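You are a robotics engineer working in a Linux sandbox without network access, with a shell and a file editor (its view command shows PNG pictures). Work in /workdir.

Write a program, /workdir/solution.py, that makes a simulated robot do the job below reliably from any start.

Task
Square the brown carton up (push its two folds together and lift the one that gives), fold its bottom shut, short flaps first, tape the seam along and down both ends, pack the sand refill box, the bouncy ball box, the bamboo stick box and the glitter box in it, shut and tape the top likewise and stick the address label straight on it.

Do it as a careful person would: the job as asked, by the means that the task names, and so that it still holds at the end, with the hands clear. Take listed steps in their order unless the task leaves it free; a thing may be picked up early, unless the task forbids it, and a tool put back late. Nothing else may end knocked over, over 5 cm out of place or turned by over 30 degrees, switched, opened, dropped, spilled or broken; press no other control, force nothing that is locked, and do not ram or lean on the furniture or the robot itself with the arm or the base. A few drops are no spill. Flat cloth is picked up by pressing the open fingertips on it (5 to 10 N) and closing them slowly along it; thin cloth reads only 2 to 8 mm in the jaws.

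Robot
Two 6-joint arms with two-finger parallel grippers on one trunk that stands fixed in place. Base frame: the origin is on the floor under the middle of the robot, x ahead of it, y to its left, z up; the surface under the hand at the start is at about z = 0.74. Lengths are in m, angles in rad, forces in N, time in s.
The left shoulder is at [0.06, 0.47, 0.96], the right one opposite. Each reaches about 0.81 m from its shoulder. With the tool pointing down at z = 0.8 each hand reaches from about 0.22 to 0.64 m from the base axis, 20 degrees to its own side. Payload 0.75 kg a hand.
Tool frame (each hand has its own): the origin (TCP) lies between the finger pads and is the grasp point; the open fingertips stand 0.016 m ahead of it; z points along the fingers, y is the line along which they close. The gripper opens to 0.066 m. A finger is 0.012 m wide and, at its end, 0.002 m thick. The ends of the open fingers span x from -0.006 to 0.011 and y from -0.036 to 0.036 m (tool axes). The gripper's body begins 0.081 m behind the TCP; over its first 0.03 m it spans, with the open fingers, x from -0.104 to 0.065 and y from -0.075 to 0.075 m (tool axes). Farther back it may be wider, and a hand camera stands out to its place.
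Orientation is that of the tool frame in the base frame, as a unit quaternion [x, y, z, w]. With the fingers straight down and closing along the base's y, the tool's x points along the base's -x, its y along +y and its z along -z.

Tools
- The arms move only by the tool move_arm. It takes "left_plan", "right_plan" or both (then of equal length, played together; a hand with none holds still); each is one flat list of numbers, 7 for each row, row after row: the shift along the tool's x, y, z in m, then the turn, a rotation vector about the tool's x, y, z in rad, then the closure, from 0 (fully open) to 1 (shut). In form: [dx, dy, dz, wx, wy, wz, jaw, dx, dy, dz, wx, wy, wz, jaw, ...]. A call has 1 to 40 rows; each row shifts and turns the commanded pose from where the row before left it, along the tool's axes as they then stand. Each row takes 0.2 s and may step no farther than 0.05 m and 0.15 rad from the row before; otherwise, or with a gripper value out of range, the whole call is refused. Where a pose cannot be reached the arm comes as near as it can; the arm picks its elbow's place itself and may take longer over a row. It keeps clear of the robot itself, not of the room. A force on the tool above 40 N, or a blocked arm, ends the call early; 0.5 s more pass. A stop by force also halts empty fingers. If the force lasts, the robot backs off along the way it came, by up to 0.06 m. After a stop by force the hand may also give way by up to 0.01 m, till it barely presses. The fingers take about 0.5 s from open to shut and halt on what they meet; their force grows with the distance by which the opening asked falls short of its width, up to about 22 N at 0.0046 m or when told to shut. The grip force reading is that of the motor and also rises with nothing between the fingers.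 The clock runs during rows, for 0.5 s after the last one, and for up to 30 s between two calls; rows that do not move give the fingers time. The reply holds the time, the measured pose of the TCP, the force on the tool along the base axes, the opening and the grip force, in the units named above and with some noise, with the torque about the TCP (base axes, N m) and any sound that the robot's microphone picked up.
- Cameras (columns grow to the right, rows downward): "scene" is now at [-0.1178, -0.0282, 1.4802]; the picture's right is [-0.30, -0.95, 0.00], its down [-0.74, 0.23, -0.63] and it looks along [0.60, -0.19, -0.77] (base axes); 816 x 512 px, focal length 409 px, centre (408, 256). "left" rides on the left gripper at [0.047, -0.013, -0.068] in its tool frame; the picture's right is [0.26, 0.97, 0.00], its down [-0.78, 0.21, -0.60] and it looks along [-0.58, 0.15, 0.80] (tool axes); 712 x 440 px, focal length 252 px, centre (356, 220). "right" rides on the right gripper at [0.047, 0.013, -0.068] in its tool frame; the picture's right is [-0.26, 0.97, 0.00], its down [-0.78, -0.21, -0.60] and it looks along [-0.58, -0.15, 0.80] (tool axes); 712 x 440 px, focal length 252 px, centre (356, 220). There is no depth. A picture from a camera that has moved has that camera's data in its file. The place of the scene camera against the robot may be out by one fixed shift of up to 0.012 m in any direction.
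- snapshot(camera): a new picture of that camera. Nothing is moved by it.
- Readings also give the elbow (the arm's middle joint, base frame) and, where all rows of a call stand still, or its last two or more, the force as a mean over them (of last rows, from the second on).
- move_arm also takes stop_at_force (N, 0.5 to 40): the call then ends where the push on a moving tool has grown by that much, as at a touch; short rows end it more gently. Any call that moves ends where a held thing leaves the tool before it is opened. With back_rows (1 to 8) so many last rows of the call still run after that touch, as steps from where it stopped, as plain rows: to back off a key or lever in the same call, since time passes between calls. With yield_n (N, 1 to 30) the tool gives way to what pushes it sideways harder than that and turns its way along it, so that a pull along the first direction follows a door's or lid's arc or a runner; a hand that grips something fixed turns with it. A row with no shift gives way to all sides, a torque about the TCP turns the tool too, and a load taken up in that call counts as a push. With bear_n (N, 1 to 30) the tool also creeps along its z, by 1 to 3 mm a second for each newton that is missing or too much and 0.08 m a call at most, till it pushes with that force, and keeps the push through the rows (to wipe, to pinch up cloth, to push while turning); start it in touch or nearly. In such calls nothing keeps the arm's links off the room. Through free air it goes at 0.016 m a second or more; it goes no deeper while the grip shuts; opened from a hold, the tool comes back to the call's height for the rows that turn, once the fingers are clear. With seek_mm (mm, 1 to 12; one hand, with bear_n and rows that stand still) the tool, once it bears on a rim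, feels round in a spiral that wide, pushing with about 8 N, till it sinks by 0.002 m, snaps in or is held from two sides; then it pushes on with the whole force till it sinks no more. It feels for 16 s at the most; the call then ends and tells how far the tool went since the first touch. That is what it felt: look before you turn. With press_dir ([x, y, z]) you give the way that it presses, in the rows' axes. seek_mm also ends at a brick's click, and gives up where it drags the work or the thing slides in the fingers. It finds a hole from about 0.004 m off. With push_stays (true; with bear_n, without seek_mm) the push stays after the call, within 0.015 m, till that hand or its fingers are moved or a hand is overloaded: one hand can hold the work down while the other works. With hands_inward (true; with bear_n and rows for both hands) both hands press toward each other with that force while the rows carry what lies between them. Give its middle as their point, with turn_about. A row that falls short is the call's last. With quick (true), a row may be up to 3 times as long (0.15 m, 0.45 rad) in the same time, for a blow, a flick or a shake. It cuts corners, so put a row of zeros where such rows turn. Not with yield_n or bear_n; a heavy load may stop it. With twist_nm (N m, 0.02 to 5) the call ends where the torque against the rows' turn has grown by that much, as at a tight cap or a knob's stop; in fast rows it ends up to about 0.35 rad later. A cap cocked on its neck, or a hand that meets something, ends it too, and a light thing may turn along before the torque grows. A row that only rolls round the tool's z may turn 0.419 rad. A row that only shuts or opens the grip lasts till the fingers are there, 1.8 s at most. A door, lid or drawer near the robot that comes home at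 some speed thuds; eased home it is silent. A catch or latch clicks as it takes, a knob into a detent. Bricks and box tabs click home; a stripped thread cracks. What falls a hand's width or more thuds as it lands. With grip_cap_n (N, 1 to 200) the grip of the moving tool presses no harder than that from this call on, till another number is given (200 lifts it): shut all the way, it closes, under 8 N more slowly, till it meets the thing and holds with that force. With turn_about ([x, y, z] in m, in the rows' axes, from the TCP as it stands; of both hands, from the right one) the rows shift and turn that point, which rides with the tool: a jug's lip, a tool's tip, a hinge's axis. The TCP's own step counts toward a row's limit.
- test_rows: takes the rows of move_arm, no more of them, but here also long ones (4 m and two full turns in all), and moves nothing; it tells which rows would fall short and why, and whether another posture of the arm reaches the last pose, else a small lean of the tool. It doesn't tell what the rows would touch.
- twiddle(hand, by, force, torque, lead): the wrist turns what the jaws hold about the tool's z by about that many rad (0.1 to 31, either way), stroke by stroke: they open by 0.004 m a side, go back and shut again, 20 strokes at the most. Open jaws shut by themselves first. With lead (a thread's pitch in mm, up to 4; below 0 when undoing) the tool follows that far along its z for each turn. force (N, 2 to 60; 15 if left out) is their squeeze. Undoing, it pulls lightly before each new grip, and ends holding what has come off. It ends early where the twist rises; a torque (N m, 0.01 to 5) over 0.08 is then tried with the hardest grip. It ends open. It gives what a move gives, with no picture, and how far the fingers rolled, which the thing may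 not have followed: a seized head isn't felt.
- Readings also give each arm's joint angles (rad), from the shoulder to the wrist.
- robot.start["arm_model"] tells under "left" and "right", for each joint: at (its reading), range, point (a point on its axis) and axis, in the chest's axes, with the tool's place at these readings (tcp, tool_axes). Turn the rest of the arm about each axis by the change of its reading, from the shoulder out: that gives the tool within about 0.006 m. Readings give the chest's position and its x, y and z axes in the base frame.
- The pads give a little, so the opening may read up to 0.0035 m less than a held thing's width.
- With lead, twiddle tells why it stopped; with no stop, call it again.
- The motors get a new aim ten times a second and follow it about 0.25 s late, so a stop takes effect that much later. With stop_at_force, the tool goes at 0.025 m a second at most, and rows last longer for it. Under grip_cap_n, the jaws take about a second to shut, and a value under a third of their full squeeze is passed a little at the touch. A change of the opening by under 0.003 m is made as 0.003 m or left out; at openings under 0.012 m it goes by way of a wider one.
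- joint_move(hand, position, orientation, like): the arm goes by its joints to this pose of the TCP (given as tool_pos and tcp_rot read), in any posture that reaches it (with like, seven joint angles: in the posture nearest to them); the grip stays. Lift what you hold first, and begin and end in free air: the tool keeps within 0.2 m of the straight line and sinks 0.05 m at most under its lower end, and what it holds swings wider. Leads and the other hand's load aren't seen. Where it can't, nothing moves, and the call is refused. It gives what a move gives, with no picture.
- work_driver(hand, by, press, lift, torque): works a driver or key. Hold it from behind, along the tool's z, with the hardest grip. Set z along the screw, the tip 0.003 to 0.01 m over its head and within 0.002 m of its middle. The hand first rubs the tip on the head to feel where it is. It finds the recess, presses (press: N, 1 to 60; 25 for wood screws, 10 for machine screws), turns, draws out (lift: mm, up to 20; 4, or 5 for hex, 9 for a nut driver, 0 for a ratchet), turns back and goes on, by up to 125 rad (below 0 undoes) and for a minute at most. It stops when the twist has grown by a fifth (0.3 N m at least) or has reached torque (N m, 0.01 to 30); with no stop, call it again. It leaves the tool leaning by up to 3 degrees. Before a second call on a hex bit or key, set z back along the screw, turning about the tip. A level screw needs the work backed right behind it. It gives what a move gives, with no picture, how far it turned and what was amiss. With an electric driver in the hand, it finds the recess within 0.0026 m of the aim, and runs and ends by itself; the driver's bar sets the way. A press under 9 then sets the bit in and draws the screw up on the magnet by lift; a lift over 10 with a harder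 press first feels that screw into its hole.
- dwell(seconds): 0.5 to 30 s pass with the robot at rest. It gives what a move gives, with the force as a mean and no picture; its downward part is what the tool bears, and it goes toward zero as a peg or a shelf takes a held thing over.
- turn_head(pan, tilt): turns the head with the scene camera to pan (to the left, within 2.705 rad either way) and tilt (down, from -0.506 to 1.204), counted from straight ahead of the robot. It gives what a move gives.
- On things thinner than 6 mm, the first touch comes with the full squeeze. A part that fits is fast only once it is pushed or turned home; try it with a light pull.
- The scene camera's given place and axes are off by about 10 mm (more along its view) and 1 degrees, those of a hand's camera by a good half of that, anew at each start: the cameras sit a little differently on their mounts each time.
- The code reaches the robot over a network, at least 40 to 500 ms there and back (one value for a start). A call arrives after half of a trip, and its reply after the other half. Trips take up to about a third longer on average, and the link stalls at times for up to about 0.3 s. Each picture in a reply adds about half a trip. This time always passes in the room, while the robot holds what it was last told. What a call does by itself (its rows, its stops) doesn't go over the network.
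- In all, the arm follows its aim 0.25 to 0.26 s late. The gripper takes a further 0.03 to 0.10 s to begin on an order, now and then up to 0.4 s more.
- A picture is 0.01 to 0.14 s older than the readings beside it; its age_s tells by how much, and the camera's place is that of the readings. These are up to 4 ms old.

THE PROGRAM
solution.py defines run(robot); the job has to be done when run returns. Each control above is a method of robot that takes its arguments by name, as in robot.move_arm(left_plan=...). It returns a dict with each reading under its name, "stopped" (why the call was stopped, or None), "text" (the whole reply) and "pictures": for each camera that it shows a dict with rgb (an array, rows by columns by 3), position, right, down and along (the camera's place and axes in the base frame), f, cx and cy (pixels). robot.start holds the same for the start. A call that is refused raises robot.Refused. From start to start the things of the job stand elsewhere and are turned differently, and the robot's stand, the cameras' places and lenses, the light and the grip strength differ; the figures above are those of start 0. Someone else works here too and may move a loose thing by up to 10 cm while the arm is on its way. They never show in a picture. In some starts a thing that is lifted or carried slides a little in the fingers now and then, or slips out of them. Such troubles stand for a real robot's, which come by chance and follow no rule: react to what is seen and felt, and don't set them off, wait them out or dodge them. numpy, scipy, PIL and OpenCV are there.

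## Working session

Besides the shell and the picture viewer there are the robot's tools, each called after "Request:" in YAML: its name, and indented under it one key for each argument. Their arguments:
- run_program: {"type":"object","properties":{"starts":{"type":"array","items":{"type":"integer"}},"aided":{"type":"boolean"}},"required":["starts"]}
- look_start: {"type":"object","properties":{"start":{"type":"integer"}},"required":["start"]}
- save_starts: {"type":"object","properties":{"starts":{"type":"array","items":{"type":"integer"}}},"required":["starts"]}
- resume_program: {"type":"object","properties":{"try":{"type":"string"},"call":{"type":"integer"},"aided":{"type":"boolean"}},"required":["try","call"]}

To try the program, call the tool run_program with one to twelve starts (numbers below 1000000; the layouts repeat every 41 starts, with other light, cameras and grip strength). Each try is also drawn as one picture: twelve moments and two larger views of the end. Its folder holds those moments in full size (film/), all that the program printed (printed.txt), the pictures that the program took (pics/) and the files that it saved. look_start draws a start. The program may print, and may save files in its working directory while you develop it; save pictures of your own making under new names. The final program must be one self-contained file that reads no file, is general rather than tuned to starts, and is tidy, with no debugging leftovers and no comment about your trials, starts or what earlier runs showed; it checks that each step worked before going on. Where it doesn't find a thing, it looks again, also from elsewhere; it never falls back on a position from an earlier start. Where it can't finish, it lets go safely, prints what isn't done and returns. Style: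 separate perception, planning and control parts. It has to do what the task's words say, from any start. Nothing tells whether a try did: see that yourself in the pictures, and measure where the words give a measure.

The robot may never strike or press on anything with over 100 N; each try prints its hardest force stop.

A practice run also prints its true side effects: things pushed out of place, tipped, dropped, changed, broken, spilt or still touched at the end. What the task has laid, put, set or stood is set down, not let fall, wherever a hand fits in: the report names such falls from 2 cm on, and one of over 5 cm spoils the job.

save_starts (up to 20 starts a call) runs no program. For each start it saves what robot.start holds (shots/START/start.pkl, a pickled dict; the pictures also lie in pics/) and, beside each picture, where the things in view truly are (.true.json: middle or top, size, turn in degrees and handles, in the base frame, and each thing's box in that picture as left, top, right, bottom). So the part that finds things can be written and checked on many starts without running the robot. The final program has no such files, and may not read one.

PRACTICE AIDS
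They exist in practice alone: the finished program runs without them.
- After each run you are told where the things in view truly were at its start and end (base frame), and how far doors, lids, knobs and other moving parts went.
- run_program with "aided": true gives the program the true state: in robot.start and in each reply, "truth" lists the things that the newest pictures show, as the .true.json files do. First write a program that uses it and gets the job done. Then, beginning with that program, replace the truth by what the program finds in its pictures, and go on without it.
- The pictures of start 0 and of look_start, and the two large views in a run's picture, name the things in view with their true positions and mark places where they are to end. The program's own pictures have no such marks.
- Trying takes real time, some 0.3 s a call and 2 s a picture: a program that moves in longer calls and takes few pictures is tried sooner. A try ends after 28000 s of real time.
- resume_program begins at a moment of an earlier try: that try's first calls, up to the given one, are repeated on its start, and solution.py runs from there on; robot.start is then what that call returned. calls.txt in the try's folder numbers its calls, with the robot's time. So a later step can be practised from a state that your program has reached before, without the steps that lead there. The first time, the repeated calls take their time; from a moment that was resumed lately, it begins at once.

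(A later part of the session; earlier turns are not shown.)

```bash
cd /workdir; for a in "14 6" "24 6" "30 13"; do set -- $a; echo "== $a"; sed -n "/^## $2 /,/TROUBLE/p" runs/079_start$1/log.txt | grep -v moved | sed 's/ defl.*\] \([0-9]\)$/ r\1/; s/The microphone//; s/heard//' | cut -c1-110 | awk '/rip/ && !/snap/ {next} {print}' | tail -32; done
```

```text
== 14 6
## 6 tape the bottom: t355 call 191 pics 55 real 737
t394 sl 0.2s sup0.85 carton at[374 -119 861] yaw130 up1.00 th89 fl[87 51 86 36] err [6 4 -1]0.2 th0 [-1 -4 -1 
t394 gun in hand: tilt 38.1 at [46 -0 4] o22 f22 true tilt 39.5 (world 90) roller off [-1 3 4]
t404 roll [-150 -33] [-63 0 0] at [-153 -1 -34] sh0 r0
t406 roll [-126 -42] [-63 0 0] at [-127 -1 -43] sh0 r0
t407 roll [-116 -42] [-63 10 0] at [-112 2 -35] sh0 r1
t409 roll [-116 -29] [-63 10 0] at [-110 2 -29] sh0 r0
t410 roll [-116 -16] [-63 10 0] at [-109 2 -17] sh0 r1
t411 roll [-116 -2] [-63 10 0] at [-108 1 -1] sh0 r1
t413 roll [-116 -2] [-63 3 0] at [-111 -3 -3] sh0 r0
t416 roll [-100 19] [-10 0 0] at [-99 -1 23] sh2 r0
t417 roll [-92 19] [-3 0 0] at [-89 0 20] sh2 r0
t420 roll [-45 14] [2 0 -8] at [-46 4 14] sh2 r2
t435 roll [0 14] [8 0 -8] at [-1 1 15] sh2 r1
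t437 roll [48 14] [15 0 -8] at [47 -0 15] sh2 r1
t439 roll [92 14] [23 0 -8] at [93 0 14] sh2 r1
t444 roll [126 -4] [62 0 0] at [132 -2 -11] sh2 r0
t445 roll [116 -4] [62 -9 0] at [103 3 1] sh2 r0
t447 roll [116 -17] [62 -9 0] at [101 0 -13] sh2 r0
t448 roll [116 -30] [62 -9 0] at [101 1 -29] sh2 r0
t450 roll [116 -47] [62 -9 0] at [101 -0 -48] sh2 r0
t452 roll [116 -4] [62 -2 0] at [113 -2 -10] sh2 r0
t454 roll [116 -4] [62 -12 0] at [98 4 -1] sh2 r1
t455 roll [116 -17] [62 -12 0] at [97 -0 -13] sh2 r0
t457 roll [116 -30] [62 -12 0] at [97 0 -30] sh2 r0
t458 roll [116 -47] [62 -12 0] at [97 1 -47] sh2 r0
t461 roll [116 -4] [62 -2 0] at [111 -4 -11] sh2 r0
   t464.9 : snap
t465 roll [170 80] [30 0 0] at [173 -2 81] sh2 r0
t468 sl 0.3s sup0.79 carton at[371 -121 861] yaw130 up1.00 th89 fl[90 90 90 90] err [5 5 -1]0.2 th1 [-0 -2 0 -
== 24 6
## 6 tape the bottom: t338 call 221 pics 68 real 786
t368 sl 0.2s sup0.85 carton at[372 -114 861] yaw139 up1.00 th88 fl[88 52 87 31] err [-3 4 -1]0.3 th-1 [-3 -0 -
t368 gun in hand: tilt 39.0 at [47 -0 4] o22 f27 true tilt 39.4 (world 89) roller off [-5 3 1]
t377 roll [-150 -33] [-63 0 0] at [-149 3 -35] sh0 r0
t378 roll [-126 -42] [-63 0 0] at [-125 1 -46] sh0 r0
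t379 roll [-116 -42] [-63 10 0] at [-115 6 -37] sh0 r1
t380 roll [-116 -29] [-63 10 0] at [-113 2 -33] sh0 r0
t382 roll [-116 -16] [-63 10 0] at [-112 2 -19] sh0 r1
t383 roll [-116 -2] [-63 10 0] at [-112 1 -3] sh0 r1
t384 roll [-116 -2] [-63 3 0] at [-113 -2 0] sh0 r0
t387 roll [-100 19] [-10 0 0] at [-98 -5 21] sh0 r0
t388 roll [-92 19] [-3 0 0] at [-92 -3 19] sh0 r0
t391 roll [-45 14] [2 0 -8] at [-47 5 13] sh0 r2
t406 roll [0 14] [8 0 -8] at [-2 3 12] sh0 r1
t408 roll [48 14] [15 0 -8] at [44 -1 12] sh0 r1
t409 roll [92 14] [23 0 -8] at [91 -1 12] sh0 r1
t414 roll [126 -4] [62 0 0] at [131 -1 -7] sh0 r0
t415 roll [116 -4] [62 -9 0] at [105 2 8] sh0 r1
t416 roll [116 -17] [62 -9 0] at [106 -7 5] sh0 r0
t417 roll [116 -30] [62 -9 0] at [114 -6 -9] sh0 r0
t419 roll [116 -47] [62 -9 0] at [114 -6 -26] sh0 r0
t421 roll [116 -4] [62 -2 0] at [111 11 -36] sh0 r1
t422 roll [116 -4] [62 -12 0] at [93 10 -10] sh0 r1
t424 roll [116 -17] [62 -12 0] at [93 2 -14] sh0 r0
t425 roll [116 -30] [62 -12 0] at [93 2 -28] sh0 r0
t426 roll [116 -47] [62 -12 0] at [93 1 -47] sh0 r0
t429 roll [116 -4] [62 -2 0] at [112 -5 -16] sh0 r0
   t432.5 : snap
t432 roll [170 80] [30 0 0] at [175 -3 76] sh0 r0
t435 sl 0.3s sup0.68 carton at[378 -122 861] yaw142 up1.00 th88 fl[90 90 90 90] err [-2 2 -1]0.6 th-0 [-3 -8 -
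== 30 13
t707 slr 0.3s sup0.79 carton at[380 -118 792] yaw129 up1.00 th89 fl[86 49 87 36] err [-4 0 -0]0.4 th1 [1 3 1 -
t740 sl 0.2s sup0.85 carton at[380 -118 792] yaw129 up1.00 th89 fl[86 49 87 36] err [-5 1 -0]-0.0 th2 [-2 2 -2
t740 gun in hand: tilt 38.4 at [49 -0 3] o22 f21 true tilt 39.0 (world 88) roller off [-4 -0 -3]
t749 roll [-150 -33] [-63 0 0] at [-146 7 -42] sh0 r0
t750 roll [-126 -42] [-63 0 0] at [-124 4 -45] sh0 r0
t751 roll [-116 -42] [-63 10 0] at [-112 4 -35] sh0 r1
t752 roll [-116 -29] [-63 10 0] at [-111 4 -32] sh0 r0
t753 roll [-116 -16] [-63 10 0] at [-109 1 -16] sh0 r1
t755 roll [-116 -2] [-63 10 0] at [-109 1 -3] sh0 r1
t756 roll [-116 -2] [-63 3 0] at [-111 -4 -2] sh0 r0
t759 roll [-100 19] [-10 0 0] at [-103 -4 20] sh2 r0
t760 roll [-92 19] [-3 0 0] at [-93 -2 20] sh2 r0
t762 roll [-45 14] [2 0 -8] at [-49 5 12] sh2 r2
t778 roll [0 14] [8 0 -8] at [-4 -2 13] sh2 r1
t780 roll [48 14] [15 0 -8] at [48 -1 13] sh2 r1
t782 roll [92 14] [23 0 -8] at [94 -2 14] sh2 r1
t786 roll [126 -4] [62 0 0] at [129 -1 -7] sh2 r0
t787 roll [116 -4] [62 -9 0] at [104 3 1] sh2 r0
t788 roll [116 -17] [62 -9 0] at [103 0 -12] sh2 r0
t789 roll [116 -30] [62 -9 0] at [103 0 -27] sh2 r1
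t790 roll [116 -39] [62 -9 0] at [103 1 -37] sh2 r0
   t792.4 : snap, rip
t792 roll [116 -4] [62 -2 0] at [113 -2 -13] sh2 r1
   t793.7 : snap, rip
t794 roll [116 -4] [62 -12 0] at [98 3 -3] sh2 r1
t795 roll [116 -17] [62 -12 0] at [98 -0 -10] sh2 r0
   t796.1 : rip, snap, rip
t796 roll [116 -30] [62 -12 0] at [98 -0 -29] sh2 r2
t797 roll [116 -39] [62 -12 0] at [98 0 -38] sh2 r0
   t801.5 : snap
t802 roll [170 80] [30 0 0] at [173 -3 71] sh2 r0
t804 sl 0.2s sup0.76 carton at[376 -118 792] yaw129 up1.00 th89 fl[90 90 90 90] err [-3 1 0]0.4 th1 [0 -2 0 -8
```

```bash
cd /workdir && wc -l src/*.py && cat mk.sh && cat ed.py && cat src/job.py
```

```text
   266 src/ctl.py
   233 src/dev.py
    19 src/head.py
   720 src/job.py
   167 src/kin.py
   131 src/plan.py
   636 src/see.py
   516 src/ways.py
   138 src/world.py
  2826 total
#!/bin/bash
# ./mk.sh final | ./mk.sh dev "resume=['049_start12'], stop=5"
cd /workdir; P="src/head.py src/kin.py src/world.py src/see.py src/plan.py src/ways.py src/ctl.py src/job.py"
if [ "$1" = final ]; then cat $P > solution.py; else cat $P src/dev.py $3 > solution.py; echo "CFG.update($2)" >> solution.py; fi
python3 -c "import solution"
def sub(f, a, b, n=1):
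    s = open(f).read(); assert s.count(a) >= 1, (f, a[:60]); assert n != 1 or s.count(a) == 1, (f, a[:60], s.count(a)); open(f, 'w').write(s.replace(a, b))
def cut(f, a, b, new):
    s = open(f).read(); i = s.index(a); j = s.index(b, i) if b else len(s); open(f, 'w').write(s[:i] + new + s[j:])
J, W, C, S, D, P, M = ('src/%s.py' % n for n in 'job ways ctl see dev plan world'.split())


# --------------------------------------------------------------- the job

def near(A, B, distance=0.02, angle=0.2):
    d, a = gap(A, B)
    return d < distance and a < angle


class Job:
    def __init__(self, robot):
        self.rig, self.room = Rig(robot), Room()
        self.eyes, self.troubles = Eyes(robot, self.rig, self.room), (Trouble, robot.Refused)
        self.gun_home, self.gun_away, self.gun_grip = None, False, None
        self.floors, self.pinch = {1: 0.0, -1: 0.0}, None

    def steps(self):
        def shutting(end):
            return [(f"fold the {end}'s short flaps", self.fold_short_flaps), (f"fold the {end}'s long flaps", self.fold_long_flaps),
                    (f"tape the {end}", self.tape), ("put the tape gun back", self.return_gun)]

        return [("look round", self.look_round), ("make room", self.park_boxes), ("square the carton up", self.square_up),
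                ("stand the carton up", self.stand_up), *shutting("bottom"), ("turn the carton over", self.turn_over),
                ("spread the top flaps", self.spread_flaps), ("pack the boxes", self.pack), *shutting("top"),
                ("stick the label on", self.label), ("take the hands away", self.stand_back)]

    def attempt(self, step):
        """Do a step, afresh if it goes wrong. Returns why it could not be done, or None."""
        failure = None
        for _ in range(4):
            try:
                return step()
            except self.troubles as why:
                failure = why
            self.let_go()
        return failure

    def let_go(self):
        """Put the gun back, free the hands and look at the things anew."""
        rig = self.rig
        with suppress(*self.troubles):
            if self.gun_grip is not None:
                self.put_gun_back()
        for hand in HANDS:
            with suppress(*self.troubles):
                if rig.arms[hand].load is None:
                    rig.grip(**{hand: max(rig.opening(hand), 0.03)})
                    rig.go(**{hand: lifted(backed(rig.aim(hand), 0.04), 0.02)}, shift=0.015)
        with suppress(*self.troubles):
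            self.stand_back()
            self.eyes.everything()

    # moving up to the work

    def stand_back(self):
        self.rig.travel(self.room.blocks(), **{hand: aside(self.rig.arms[hand].aim) for hand in HANDS})

    def reach(self, touching, stay=False, **options):
        """Go to the best of each hand's options; a hand without any stands back, unless it is to stay."""
        rest = {} if stay else {hand: aside(self.rig.arms[hand].aim) for hand in HANDS if hand not in options}
        return self.rig.begin(self.room.blocks(), self.room.blocks(*touching), options, rest)

    def reach_carton(self, options_for, touching=("carton",)):
        """Bring the hands before the carton as it is now. Returns the carton and the keys of the chosen options."""
        for _ in range(4):
            planned = self.room.carton
            keys = self.reach(touching, **options_for(planned))
            carton = self.eyes.carton()
            if near(carton.frame, planned.frame):
                return carton, keys
        raise Trouble("the carton does not keep its place")

    def reach_runs(self, runs_for, touching=("carton",)):
        def options_for(carton):
            return {hand: [(None, run)] for hand, run in zip(HANDS, runs_for(carton)) if run}
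        return self.reach_carton(options_for, touching)[0]

    def look_round(self):
        self.eyes.survey(self.stand_back)

    # the boxes

    def move_box(self, name, hands, grips_of, spots, touching=(), rise=0.08):
        """Carry a box to one of the spots and set it down; True if it was held all the way."""
        rig, room = self.rig, self.room
        for _ in range(5):
            box = room.boxes[name]
            merit, hand, grip, held, spot = plan_transfer(box, hands, list(grips_of(box)), spots,
                                                          room.blocks(name, "table"), room.blocks(name, *touching))
            if merit <= 0.1:
                self.nudge_box(name, list(grips_of(box)), spots)
                continue
            rig.set_jaw(hand, JAW_SPAN)
            self.reach((name, "table"), **{hand: [(None, [lifted(box.frame @ grip, 0.06), box.frame @ grip])]})
            seen = self.eyes.box(name)
            if near(seen.frame, box.frame):
                break
        else:
            raise Trouble(f"the {name} does not keep its place")
        taken = seen.frame @ grip
        rig.go(**{hand: lifted(taken, 0.026)})
        rig.settle(hand)
        rig.go(**{hand: taken}, shift=0.015)
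        rig.grip(**{hand: 0})
        rig.go(**{hand: lifted(taken, 0.06)})

        def holding():
            return abs(rig.opening(hand) - box.size[1]) < 0.008

        put = lifted(spot, box.size[2] / 2) @ held
        try:
            if holding():
                del room.boxes[name]
                rig.arms[hand].load = balls_in_hand(held, box_balls(box))
                self.reach(touching, stay=True, **{hand: [(None, [lifted(put, rise), put])]})
                rig.go(**{hand: lifted(put, 0.015)})
                rig.settle(hand)
        except Trouble:
            if holding():
                raise
        finally:
            room.boxes[name] = box
        carried = holding()
        if carried:
            rig.go(**{hand: lifted(put, 0.001)}, shift=0.007)
            room.boxes[name] = Box(put @ inv(held), box.size)
            rig.grip(**{hand: box.size[1] + 0.012})
            rig.go(**{hand: lifted(put, rise)})
        rig.arms[hand].load = None
        return carried

    def nudge_box(self, name, grips, spots):
        """Slide a box with the fingertips to where it can be gripped."""
        rig, room, box = self.rig, self.room, self.room.boxes[name]
        shifts = sorted((vec(x, y, 0) for x, y in product((-0.03, -0.06, -0.09, 0), (0, 0.04, -0.04, 0.08, -0.08))), key=np.linalg.norm)
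        merit, shift = best_place(partial(nudge_merit, room, name, grips, spots), shifts[1:], 0.6)
        if merit <= 0.1:
            raise Trouble(f"the {name} is out of reach")
        options = list(nudge_runs(box, shift))
        hand = max(HANDS, key=lambda h: choose(h, options, room.blocks(name))[0])
        rig.set_jaw(hand, 0)
        run = self.reach((name,), **{hand: options})[hand]
        if near(self.eyes.box(name).frame, box.frame, 0.008):
            rig.go(**{hand: backed(run[0], 0.008)})
            rig.settle(hand)
            rig.press(hand, run[:1] * 2 + run, vec(0, 0, TIP), -6 * EZ)
            rig.go(**{hand: [lifted(run[-1], 0.012), lifted(run[-1], 0.06)]})
            room.boxes[name] = Box(shifted(box.frame, shift), box.size)
            self.eyes.box(name)

    def park_boxes(self):
        """Set the boxes on the robot's stand, out of the carton's way."""
        room, grips_of = self.room, partial(box_grips, leans=(0, 15, -15, 30, -30), rolls=(0, 14, -14))
        for _ in range(10):
            waiting = [name for name, box in room.boxes.items() if box.frame[2, 3] < STAND]
            if not waiting:
                return
            free = sorted(PARKING, key=lambda spot: any(gap(spot, box.frame)[0] < 0.07 for box in room.boxes.values()))
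            spots = [free[0], free[0] @ level(0, 0, 0, np.pi)]
            name = max(waiting, key=lambda n: plan_transfer(room.boxes[n], HANDS, list(grips_of(room.boxes[n])), spots,
                                                            room.blocks(n, "table"), room.blocks(n))[0])
            if not self.move_box(name, HANDS, grips_of, spots, rise=0.05):
                self.stand_back()
                self.eyes.box(name)
        raise Trouble("the boxes cannot be held")

    def pack(self):
        room, floors = self.room, self.floors
        for name, end in [stack for stack in STACKS if stack[0] in room.boxes]:
            for _ in range(4):
                spot = room.carton.frame @ level(end * 0.046, 0, 2 * BOARD - HIGH + floors[end], np.pi * (end < 0))
                grips_of = lambda box: box_grips(box, leans=(-14,))
                carried = self.move_box(name, ("right",), grips_of, [spot], ("carton", "table", *BOX_SIZES), rise=0.16 - floors[end])
                if carried and self.eyes.shows(name, room.boxes[name]):
                    break
                self.stand_back()
                if room.carton.contains(self.eyes.box(name).frame[:3, 3]):
                    break
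            else:
                raise Trouble(f"the {name} cannot be held")
            floors[end] += room.boxes.pop(name).size[2]
            self.eyes.carton()

    # squaring up

    def place_flat(self):
        """Slide the flat carton to where both hands can get at its folds."""
        rig, room = self.rig, self.room
        merit_of = partial(squeeze_merit, room)
        if merit_of(room.carton.ground()) >= 0.35:
            return
        best, goal = best_place(merit_of, places_round(SQUEEZING_PLACE, TABLE, (0.02, 0.025, 8)), 0.65)
        for _ in range(7):
            start = room.carton.ground()
            if merit_of(start) >= min(0.35, best - 0.15):
                return
            way, blocks = [start] + through(drag_way(room, start, goal), 0.02, 0.08), room.blocks("carton", "table")
            parts = [(hand, list(drag_runs(way[:max(2, int(share * len(way)))]))) for share in (1, 0.6, 0.3) for hand in HANDS[::-1]]
            hand, options = best_place(lambda part: choose(*part, blocks)[0], parts, 0.4)[1]
            rig.set_jaw(hand, JAW_SPAN)
            run = self.reach(("carton", "table"), **{hand: options})[hand]
            if not near(self.eyes.carton().ground(), start):
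                continue
            rig.go(**{hand: lifted(run[0], 0.008)})
            rig.press(hand, run[:1] * 2 + run, vec(0, 0, TIP), -9 * EZ)
            rig.go(**{hand: [lifted(run[-1], 0.012), lifted(run[-1], 0.07)]})
            room.carton = Carton.lying_on(run[-1] @ inv(run[0]) @ start, room.carton.skew)
            self.eyes.carton()

    def squeeze(self, higher):
        """Push the folds together and lift the right one. Returns how much higher to push if it has to be done again."""
        rig = self.rig
        rig.set_jaw("left", JAW_SPAN)
        rig.set_jaw("right", JAW_SPAN)
        ground = self.reach_runs(lambda c: squeeze_runs(c.ground()), ("carton", "table")).ground()
        left, right = partial(poke, ground, "left"), partial(poke, ground, "right")

        def tips():
            return [apply(inv(ground) @ rig.pose(hand), (-0.006, 0, TIP)) for hand in HANDS]

        rig.go(left=left(0.11, 0.012), right=right(-0.254, 0.016))
        rig.settle(*HANDS)
        rig.go(left=left(0.11, -0.0045), right=right(-0.254, 0), shift=0.006)
        low, high = tips()[0][2] - 0.0055, tips()[1][2] + 0.005 + higher
        rig.go(left=left(0.11, low), right=right(-0.254, high))
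        rig.settle("right", within=0.001)
        for k in range(7):
            y = -0.212 + 0.006 * k
            rig.go(left=left(0.102 - 0.002 * k, low), right=right(y, high), shift=0.008)
            if max(np.linalg.norm(rig.force(hand)) for hand in HANDS) > 27:
                break
        began = tips()[1][1]

        def rising(skew, share):
            return right(began + 2 * WIDE * (1 - np.cos(rad(skew))) + share * (y - began),
                         high + 2 * WIDE * np.sin(rad(skew)) - 0.005)

        rig.go(right=[rising(*k) for k in ((4, 1), (8, 1), (14, 0.95), (22, 0.85), (30, 0.7))], shift=0.004)
        stop = tips()[0][1]
        try:
            correction = -0.0015 * (self.eyes.carton(skews=(2, 18, 32, 46), least=0.6).skew < rad(15))
        except Trouble:
            correction = 0.002  # both layers have come up together
            rig.go(right=[rising(22, 0.5), rising(8, 0.2), rising(2, 0), right(-0.26, 0.01)], shift=0.008)
        if correction:
            rig.go(left=left(stop + 0.02, 0.04), right=right(-0.26, 0.08))
            self.eyes.carton(skews=(2, 18, 32, 46))
            return correction
        ground = ground @ pose((0, stop - WALL, 0))
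        for skew in (48, 60, 70, 78):
            rig.go(left=poke(ground, "left", WALL - 0.004, low - 0.001, 17 + 0.46 * (skew - 30)),
                   right=bend(ground, skew, -0.009), shift=0.012)
        rig.go(right=[bend(ground, 60, 0.005), bend(ground, 45, 0.02)])
        rig.go(left=poke(ground, "left", WALL + 0.025, 0.03, 35))
        self.eyes.carton(skews=(2, 18, 32, 46))
        return 0.0

    def bend_over(self, seconds):
        """Bend the carton beyond square, so that it springs back to square."""
        rig = self.rig
        rig.set_jaw("left", JAW_SPAN)
        rig.set_jaw("right", ASTRIDE)
        carton, keys = self.reach_carton(lambda c: bending_options(c.ground(), deg(c.skew)), ("carton", "table"))
        ground, first = carton.ground(), deg(carton.skew)
        stop, astride = partial(stop_at_fold, ground), partial(straddle, ground, keys["right"])

        def swing(skews, *pushes):
            """Take the fold through the skews while pushing along the end wall."""
            forces = [push * ground[:3, :3] @ rot_x(-rad(skew)) @ EY
                      for skew, push in zip(skews, np.interp(skews, np.sort(skews[[0, -1]]), pushes))]
            rig.press("right", [astride(skew) for skew in skews], vec(0, 0, TIP), forces)

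        rig.go(left=stop(0, 0.012), right=backed(astride(first), 0.012))
        rig.settle(*HANDS)
        rig.go(left=stop(-0.001, -0.001), right=astride(first), shift=0.006)
        swing(np.linspace(first, 60, 8), 4, 9)
        swing(np.linspace(60, 93, 8), 9, 10)
        rig.go(left=[stop(0.02, 0.015), stop(0.05, 0.03), stop(0.13, 0.07)])
        swing(np.linspace(93, OVER_BENT, 10), 10, 7)
        rig.wait(seconds)
        swing(np.linspace(OVER_BENT, 88, 10), 0, 5)
        rig.go(right=[backed(astride(84), 0.04), lifted(backed(astride(84), 0.05), 0.05)], shift=0.012)
        self.room.carton = Carton.lying_on(ground, rad(88))
        self.eyes.carton(skews=(40, 72, 88, 104))
< truncated lines 306-426 >
... [push_short(rim, h, a) for a in angles] for h in HANDS}, shift=0.008)
            rig.wait(5)
            rig.go(**{h: [push_short(rim, h, a) for a in (110, 85, 60)] + [lifted(push_short(rim, h, 20), 0.04)] for h in HANDS})
            self.room.carton = self.room.carton.with_flaps(short=70)
            if self.eyes.carton(flaps=SHORT_FLAPS).flaps[0, SHORT_FLAPS].min() > 55:
                return
        raise Trouble("the short flaps do not stay down")

    def fold_long_flaps(self):
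        rig = self.rig
        self.set_for(folding_merit, SHUTTING_PLACE, 0.15)
        rig.set_jaw("left", JAW_SPAN)
        rig.set_jaw("right", JAW_SPAN)

        def options(carton):
            rim, (_, near_angle, _, far_angle) = carton.rim(), carton.flaps[0]
            far, clear = partial(pinch_far, rim), press_short(rim, 35, -0.05)
            return {"left": [(None, [backed(clear, 0.07), clear, press_short(rim, 106), far(far_angle), far(25), far(68),
                                     backed(far(50), 0.06)])],
                    "right": [(yaw, [lifted(hold_shorts(rim, yaw, 50), 0.055), hold_shorts(rim, yaw, 104),
                                     push_near(rim, yaw, near_angle - 25), push_near(rim, yaw, 102)])
                              for yaw in (-6, 6, -15, 15, -25, 25)]}

        carton, keys = self.reach_carton(options)
        rim, (_, near_angle, _, far_angle) = carton.rim(), carton.flaps[0]
        far, own, hold = partial(pinch_far, rim), partial(push_near, rim, keys["right"]), partial(hold_shorts, rim, keys["right"])
        rig.go(left=press_short(rim, 35, -0.05), right=hold(45))
        rig.settle(*HANDS)
        rig.go(left=[press_short(rim, 60, -0.044), press_short(rim, 85), press_short(rim, 106)], shift=0.008)
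        rig.go(right=[hold(a) for a in (60, 75, 90, 104)], shift=0.008)
        rig.go(left=[press_short(rim, 70), far(far_angle)], shift=0.012)
        rig.grip(left=0)
        rig.go(left=[far(a) for a in np.linspace(far_angle, 40, 6)], shift=0.008)
        above, outside = lifted(hold(104), 0.11), own(near_angle - 25)
        rig.go(right=above)
        rig.set_jaw("right", 0)
        rig.go(left=[far(55), far(68), far(68)], right=[lifted(own(near_angle - 25, -0.01), 0.055), lifted(outside, 0.012), outside])
        rig.go(right=[own(a) for a in np.linspace(near_angle, 66, 6)], shift=0.008)
        rig.go(left=[far(58), far(50), far(50)], right=[own(76), own(90), own(102)], shift=0.008)
        rig.wait(3)
        rig.grip(left=0.034)
        rig.go(left=backed(far(46), 0.06))
        rig.go(right=[own(70), own(40), lifted(own(10), 0.02)], shift=0.02)
        self.room.carton = carton.with_flaps(short=84, long=42)
        if self.eyes.carton(flaps=LONG_FLAPS).flaps[0, LONG_FLAPS].min() < 25:
            raise Trouble("the long flaps do not stay down")

    # taping

    def holds_gun(self):
        return 0.012 < self.rig.opening("right") < 0.034

    def take_gun(self):
        rig, room = self.rig, self.room
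        rig.set_jaw("right", JAW_SPAN)
        for _ in range(4):
            planned = room.gun
            kind = self.reach(("gun", "table"), right=gun_options(planned, GUN_GRIP))["right"]
            if near(self.eyes.gun(), planned, angle=0.05):
                break
        else:
            raise Trouble("the tape gun does not keep its place")
        grip, *lifting = (frame @ GUN_GRIP for frame in gun_lifting(room.gun, *kind))
        rig.go(right=over_gun(grip, 0.032))
        rig.settle("right")
        rig.go(right=grip, shift=0.015)
        rig.settle("right")
        rig.grip(right=0)
        if not self.holds_gun():
            raise Trouble("the tape gun is not in the fingers")
        if self.gun_home is None or not (self.gun_away or near(room.gun, self.gun_home, 0.03, 0.35)):
            self.gun_home = room.gun
        self.gun_away = True
        room.gun, self.gun_grip, rig.arms["right"].load = None, GUN_GRIP, balls_in_hand(GUN_GRIP, GUN_BALLS)
        rig.go(right=lifting)

    def roll_gun(self, first, last):
        """Take the wrist from one roll to the other, unless it is there already."""
        q = self.rig.arms["right"].aim
        if q[4] > 0 and abs(q[5] - first) < abs(q[5] - last):
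            for roll in (first, last):
                self.rig.travel(self.room.blocks(), right=gun_upright(roll))

    def put_gun_back(self):
        """Lay the gun where it was taken from; if it has slipped from the fingers, find it."""
        rig, room = self.rig, self.room
        try:
            if self.holds_gun():
                self.roll_gun(*GUN_ROLLS[::-1])
                options = [(run, run[::-1]) for grip in (self.gun_grip, GUN_GRIP) for _, run in gun_options(self.gun_home, grip)]
                away, *lowering = self.reach(("table",), stay=True, right=options)["right"]
                rig.go(right=lowering[-2::-1], shift=0.015)
        except Trouble:
            if self.holds_gun():
                raise
        laid = self.holds_gun()
        room.gun, self.gun_grip, rig.arms["right"].load = self.gun_home, None, None
        if laid:
            rig.grip(right=0.05)
            rig.go(right=away)
        else:
            self.stand_back()
        self.gun_away = not near(self.eyes.gun(), self.gun_home, 0.03, 0.35)

    def return_gun(self):
        for _ in range(3):
            if not self.gun_away:
                return
            if self.gun_grip is None:
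                self.take_gun()
            self.put_gun_back()
        if self.gun_away:
            raise Trouble("the tape gun is not back in its place")

    def tape(self):
        rig = self.rig
        self.set_for(taping_merit, TAPING_PLACE, 0.3, spans=(0.012, 0.02, 3), enough=0.7)
        self.take_gun()
        self.roll_gun(*GUN_ROLLS)
        rig.set_jaw("left", JAW_SPAN)
        rim = self.reach_runs(lambda c: (holding_run(c.rim()), taping_run(c.rim(), GUN_GRIP)), ("carton", "table")).rim()
        self.gun_grip = self.eyes.grip_on_gun(GUN_GRIP)
        if not self.holds_gun() or follow("right", through(taping_run(rim, self.gun_grip)), rig.arms["right"].aim) is None:
            raise Trouble("the tape gun has slipped in the fingers")
        above, touching, down = holding_run(rim)
        rig.go(left=above)
        rig.settle("left")
        rig.go(left=touching, shift=0.01)
        rig.set_jaw("left", 0.05)
        rig.go(left=down, shift=0.006)
        gun = Taping(rig, rim, self.gun_grip)
        gun.up_first_wall()
        gun.onto_top()
        gun.bear(0)
        rig.go(left=hold_longs(rim, 0.05, 0.12))
        rig.set_jaw("left", 0)
        self.room.carton = self.room.carton.with_flaps(90, 90)
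        self.reach(("carton",), stay=True, left=[(None, [hold_beside_seam(rim, 0.04), hold_beside_seam(rim, 0)])])
        rig.go(left=hold_beside_seam(rim, 0.003), shift=0.01)
        gun.along_top()
        gun.down_last_wall()
        gun.tear_off()
        gun.bear(0)
        rig.go(left=hold_beside_seam(rim, 0.08))
        if self.eyes.carton(flaps=LONG_FLAPS).flaps[0, LONG_FLAPS].min() < 62 or not gun.whole:
            raise Trouble("the tape does not hold in one strip")

    # the label

    def peel_label(self):
        rig, room = self.rig, self.room
        for _ in range(4):
            planned = room.feeder
            self.set_for(labelling_merit, LABELLING_PLACE, 0.35, spans=(0.02, 0.02, 10))
            rig.arms["left"].load = None
            rig.set_jaw("left", 0.03)
            yaw, pitch, flip = self.reach(("feeder",), left=peeling_options(room, room.carton.rim()))["left"]
            if near(self.eyes.feeder(), planned):
                break
        else:
            raise Trouble("the label feeder does not keep its place")
        run = peeling_run(room.feeder, yaw, pitch, flip)
        rig.go(left=run[1])
        rig.settle("left")
        rig.go(left=run[2], shift=0.007)
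        rig.grip(left=0)
        self.pinch = yaw, flip
        rig.go(left=run[3:], shift=0.012)

    def lay_label(self, rim, run):
        """Lower the label, press its free end down, and draw the finger from under the other end."""
        rig = self.rig
        rig.go(left=run[0])
        rig.settle(*HANDS)
        rig.go(left=run[1:], shift=0.006)
        poses, forces = dabbing(rim, (-0.036, -0.018, 0.0))
        rig.go(right=poses[0])
        rig.press("right", poses[:-2], vec(0, 0, TIP), forces[:-2])
        rig.arms["left"].load = None
        rig.grip(left=0.013)
        rig.go(left=[shifted(run[-1], rim[:3, :3] @ (0.03, 0, 0.002)), backed(run[-1], 0.1)], shift=0.01)
        rig.press("right", poses[-2:], vec(0, 0, TIP), forces[-2:])

    def smooth_label(self, rim):
        rig, places = self.rig, np.linspace(0.012, 0.06, 5)
        for opening, along in ((0.054, places), (0.02, np.linspace(0.06, -0.048, 10))):
            poses, forces = dabbing(rim, along)
            rig.set_jaw("right", opening)
            rig.go(right=poses[0])
            rig.press("right", poses, vec(0, 0, TIP), forces)
        rig.go(right=dab(rim, -0.05, 0.07))

    def label(self):
        rig = self.rig
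        fresh = self.pinch is None or self.eyes.label_waits()
        if fresh:
            self.peel_label()
        yaw, flip = self.pinch
        rig.arms["left"].load = LABEL_BALLS
        rig.set_jaw("left", 0)
        rig.set_jaw("right", 0.054)
        rim = self.reach_runs(lambda c: (laying_run(c.rim(), yaw, flip), [dab(c.rim(), -0.1, 0.06), dab(c.rim(), -0.03, 0)])).rim()
        turned = self.eyes.label_in_hand(pinching(yaw, flip))
        if turned is None and fresh:
            raise Trouble("the label is not in the fingers")
        self.lay_label(rim, laying_run(rim, yaw - (turned or 0), flip))
        self.smooth_label(rim)
        self.stand_back()
        lies = self.eyes.label_on(self.eyes.carton().rim())
        if lies is None or abs(wrap(yaw_of(lies), np.pi)) > rad(10):
            raise Trouble("the label does not lie straight on the carton")


class Taping:
    """Rolls the held gun over the seam while the left hand holds the carton down.

    Places are the roller's x and z in the rim frame, and the gun's pitch.
    """

    def __init__(self, rig, rim, grip):
        self.rig, self.rim, self.grip = rig, rim, grip
        self.roller = apply(inv(grip), ROLLER)
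        self.key, self.trim, self.shift = vec(*TAPE_KEYS[0], 0, 0), vec(0, 0, 0.007), 0.0
        self.brace, self.bearing, self.whole = None, 0.0, True
        self.end = TAPE_DOWN if rim[2, 3] > ON_FLAPS else SECOND_TAPE_DOWN
        rig.listen()

    def where(self):
        return apply(inv(self.rim) @ self.rig.pose("right"), self.roller) - self.shift * EX

    def holding(self, down, against=0.0):
        return pushing("left", self.brace, (0, 0, TIP), self.rim[:3, :3] @ (-0.7 * against, 0, -down))

    def bear(self, force):
        """Have the left hand bear down with another force."""
        if self.bearing == 0:
            self.brace = self.rig.arms["left"].aim
        self.rig.play(left=[self.holding(f) for f in np.linspace(self.bearing, force, 5)[1:]], persist=True)
        self.bearing = force

    def roll(self, *keys, step=0.006):
        """Move through keys (x, z, pitch, force along x, force along z); returns how often tape was heard to unroll."""
        rig, keys, run = self.rig, [self.key] + [vec(*key) for key in keys], []
        for a, b in zip(keys, keys[1:]):
            n = int(max(1, np.ceil(np.abs((b - a) / (step, step, 5, 2.5, 2.5)).max())))
            run += [a + (b - a) * (i + 1) / n for i in range(n)]
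        self.key, rim = keys[-1], self.rim @ pose(self.trim + self.shift * EX)
        way, R = rig.solve("right", [gun_at(rim, *key[:3]) @ self.grip for key in run]), rim[:3, :3]
        rig.play(right=[pushing("right", q, self.roller, R @ (key[3], 0, key[4])) for q, key in zip(way, run)],
                 left=[self.holding(self.bearing, key[3]) for key in run], persist=True)
        x, z, _, force_x, force_z = self.key
        free = vec(force_x == 0, 1, force_z == 0)
        self.trim = np.clip(self.trim - 0.6 * free * (self.where() - (x, 0, z)), -0.018, 0.018)
        heard = rig.listen()
        self.whole &= "snap" not in heard or x > ON_WALL or (x > 0 and z < -0.03)
        return heard.count("rip")

    def up_first_wall(self):
        self.bear(19)
        self.roll((-0.15, -0.033, CLIMB, 0, 0), step=0.012)
        rips = 0
        for push in (9.5, 12, 15):
            self.roll((-0.126, TAPE_FROM, CLIMB, 0, 0), step=0.012)
            rips += sum(self.roll((-ON_WALL, z, CLIMB, push, 0), step=0.005) for z in (TAPE_FROM, -0.029, -0.016, -0.002))
            self.roll((-ON_WALL, -0.002, CLIMB, 3, 0))
            self.shift += np.clip(self.where()[0] + ON_WALL - 0.002, -0.008, 0.008)
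            if rips >= 2:
                return
        if not rips:
            raise Trouble("the tape does not stick")

    def onto_top(self):
        self.roll((-ON_WALL, 0.002, -55, 5, 0), (-ON_WALL, 0.008, -40, 4, 0), (-0.109, 0.019, -18, 1, 0), (-0.1, ON_TOP + 0.005, -10, 0, 0))
        for x in (-0.092, -0.08, -0.066):
            self.roll((x, ON_TOP + 0.005, -3, 0, 0))
            if self.where()[0] > -0.1:
                self.roll((x + 0.003, ON_TOP, 0, 1, -3), (x + 0.006, ON_TOP, 1, 1, -7.5), (-0.045, ON_TOP, 2, 0, -7.5))
                if self.where()[2] > ON_TOP - 0.01:
                    return
            self.roll((self.where()[0] - 0.003, 0.032, -3, 0, 0))
        raise Trouble("the tape gun does not get onto the top")

    def along_top(self):
        self.bear(8)
        for x, pitch in ((0.0, 8), (0.048, 15), (0.092, 23)):
            behind = self.key
            for push in (8, 10.5):
                if self.roll((x, ON_TOP, pitch, 0, -push), step=0.008) or push > 10:
                    break
                self.roll((behind[0], ON_TOP, behind[2], 0, -3), (behind[0], ON_TOP, behind[2], 0, -10.5), step=0.01)

    def down_last_wall(self):
        self.bear(15)
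        self.roll((0.103, ON_TOP, 38, 0, -2), (0.116, 0.014, 53, 0, 0), (0.126, 0.004, 62, 0, 0), (0.126, -0.004, 62, 0, 0))
        rips = 0
        for push in (9, 12):
            self.roll((ON_WALL, -0.004, 62, -push, 0))
            rips += sum(self.roll((ON_WALL, z, 62, -push, 0), step=0.005) for z in (-0.017, -0.03, self.end))
            if rips >= 2:
                return
            self.roll((ON_WALL, self.end, 62, -2, 0), (ON_WALL, -0.004, 62, -2, 0), step=0.01)
        self.whole &= rips > 0

    def tear_off(self):
        self.roll((0.13, self.key[1], 45, 0, 0), (0.14, self.key[1], 32, 0, 0), (0.16, 0, 30, 0, 0), (0.17, 0.08, 30, 0, 0), step=0.012)


def run(robot):
    job = Job(robot)
    todo = job.steps()
    for i, (name, step) in enumerate(todo):
        failure = job.attempt(step)
        if failure:
            print(f"Stopped, because {failure}. Not done: {', '.join(name for name, _ in todo[i:])}.")
            return
    print("The carton is packed, taped and labelled.")
```

```bash
cd /workdir && sed -n 304,428p src/job.py
```

```text
        rig = self.rig
        rig.set_jaw("left", JAW_SPAN)
        rig.set_jaw("right", JAW_SPAN)
        planned = {}

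        def options_for(carton):
            planned.update(clamps_for(carton))
            return planned

        carton, keys = self.reach_carton(options_for, ("carton", "table"))
        fresh = clamps_for(carton)
        left, right = (fresh[h][[key for key, _ in planned[h]].index(keys[h])][0] for h in HANDS)
        rig.go(left=left.before[1], right=right.before[1])
        rig.settle(*HANDS)
        rig.go(left=left.run[0], right=right.run[0], shift=0.006)
        rig.go(left=left.run[1:], right=right.run[1:], shift=0.03, angle=0.14, persist=True)
        rig.go(left=left.after[0], right=right.after[0], shift=0.008)
        rig.go(left=left.after[1], right=right.after[1])

    def place_for(self, merit_of, preferred, height, spans=(0.012, 0.02, 4), enough=0.6):
        merit, place = best_place(partial(merit_of, self.room), places_round(preferred, height, spans), enough)
        if merit <= 0:
            raise Trouble("there is no place at which the hands can work on the carton")
        return place

    def set_for(self, merit_of, preferred, least=0.25, **search):
        """Slide the standing carton to a better place, unless the hands can work well where it is."""
        for wanted in (least, 0.1, 0):
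            frame = self.room.carton.frame
            if merit_of(self.room, frame) > wanted:
                return
            place = carried_to(frame, self.place_for(merit_of, preferred, frame[2, 3], **search))
            if not near(frame, place, 0.005, 0.025):
                self.carry(partial(sliding, place=place, height=0.02))
                self.room.carton.frame = place
                self.eyes.carton()

    def stand_up(self):
        place = self.place_for(shutting_merit, SHUTTING_PLACE, ON_FLAPS)
        if self.room.carton.lies():
            with suppress(Trouble):
                self.set_for(raising_merit, RAISING_PLACE, 0)
            self.carry(partial(standing_up, place=place))
            lying, self.room.carton = self.room.carton, Carton(place)
            if self.eyes.carton(others=[lying]).lies():
                raise Trouble("the carton does not stand")
        for _ in range(3):
            off = np.pi / 2 - self.room.carton.skew
            if abs(off) < rad(6):
                return
            self.carry(partial(shearing, place=place, beyond=np.sign(off) * rad(25) + 0.8 * off, rows=25))
            self.room.carton = Carton(place)
            self.eyes.carton()

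    def turn_over(self):
        if self.room.carton.frame[2, 3] < ON_BOTTOM + 0.03:
            return
        place = self.place_for(packing_merit, PACKING_PLACE, ON_BOTTOM, (0.012, 0.02, 6), 0.5)
        self.carry(partial(turning_over, place=place))
        before, self.room.carton = self.room.carton, Carton(place, flaps=[[0] * 4, [90] * 4])
        carton = self.eyes.carton()
        if self.eyes.shut_on_top(carton):
            self.room.carton = Carton(lifted(carton.frame, ON_FLAPS - ON_BOTTOM), flaps=before.flaps)
            raise Trouble("the carton does not turn over")

    # the flaps

    def spread_flaps(self):
        """Bend the long flaps outward, so that the hand fits between them."""
        rig = self.rig
        for seconds in (6, 12, 20):
            self.set_for(spreading_merit, PACKING_PLACE, 0.15, spans=(0.012, 0.02, 6))
            rig.set_jaw("left", 0.04)
            rig.set_jaw("right", 0)
            carton = self.reach_runs(lambda c: spreading_runs(c.rim(), c.flaps[0, 3]))
            far, own, first = partial(spread_far, carton.rim()), partial(spread_near, carton.rim()), carton.flaps[0, 3]
            rig.go(left=backed(far(first), 0.05), right=own(30))
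            rig.settle(*HANDS)
            rig.go(left=far(first), right=own(12), shift=0.015)
            rig.grip(left=0)
            shares = np.linspace(0, 1, 8)
            rig.go(left=[far(first - s * (53 + first)) for s in shares], right=[own(5 - 62 * s) for s in shares], shift=0.008)
            rig.wait(seconds)
            rig.go(left=[far(-42), far(-25), far(-25)], right=[lifted(own(a), -0.003) for a in (-42, -20, 35)], shift=0.015)
            rig.grip(left=0.03)
            rig.go(left=backed(far(-25), 0.07), right=lifted(own(35), 0.06))
            self.room.carton = self.room.carton.with_flaps(long=-22)
            if self.eyes.carton(flaps=LONG_FLAPS).flaps[0, LONG_FLAPS].max() < -13:
                return
        raise Trouble("the long flaps do not stay spread")

    def fold_short_flaps(self):
        rig = self.rig
        self.set_for(shutting_merit, SHUTTING_PLACE)
        rig.set_jaw("left", JAW_SPAN)
        rig.set_jaw("right", JAW_SPAN)
        angles = np.linspace(0, 145 if self.room.carton.frame[2, 3] > ON_BOTTOM + 0.03 else 128, 13)
        for _ in range(3):
            rim = self.reach_runs(lambda c: [[push_short(c.rim(), h, a) for a in (-28, *angles[::3])] for h in HANDS]).rim()
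            rig.go(**{h: push_short(rim, h, -15) for h in HANDS})
            rig.settle(*HANDS)
            rig.go(**{h: [push_short(rim, h, a) for a in angles] for h in HANDS}, shift=0.008)
            rig.wait(5)
            rig.go(**{h: [push_short(rim, h, a) for a in (110, 85, 60)] + [lifted(push_short(rim, h, 20), 0.04)] for h in HANDS})
            self.room.carton = self.room.carton.with_flaps(short=70)
            if self.eyes.carton(flaps=SHORT_FLAPS).flaps[0, SHORT_FLAPS].min() > 55:
                return
        raise Trouble("the short flaps do not stay down")

    def fold_long_flaps(self):
        rig = self.rig
        self.set_for(folding_merit, SHUTTING_PLACE, 0.15)
        rig.set_jaw("left", JAW_SPAN)
        rig.set_jaw("right", JAW_SPAN)

        def options(carton):
            rim, (_, near_angle, _, far_angle) = carton.rim(), carton.flaps[0]
            far, clear = partial(pinch_far, rim), press_short(rim, 35, -0.05)
            return {"left": [(None, [backed(clear, 0.07), clear, press_short(rim, 106), far(far_angle), far(25), far(68),
                                     backed(far(50), 0.06)])],
                    "right": [(yaw, [lifted(hold_shorts(rim, yaw, 50), 0.055), hold_shorts(rim, yaw, 104),
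                                     push_near(rim, yaw, near_angle - 25), push_near(rim, yaw, 102)])
                              for yaw in (-6, 6, -15, 15, -25, 25)]}

        carton, keys = self.reach_carton(options)
```

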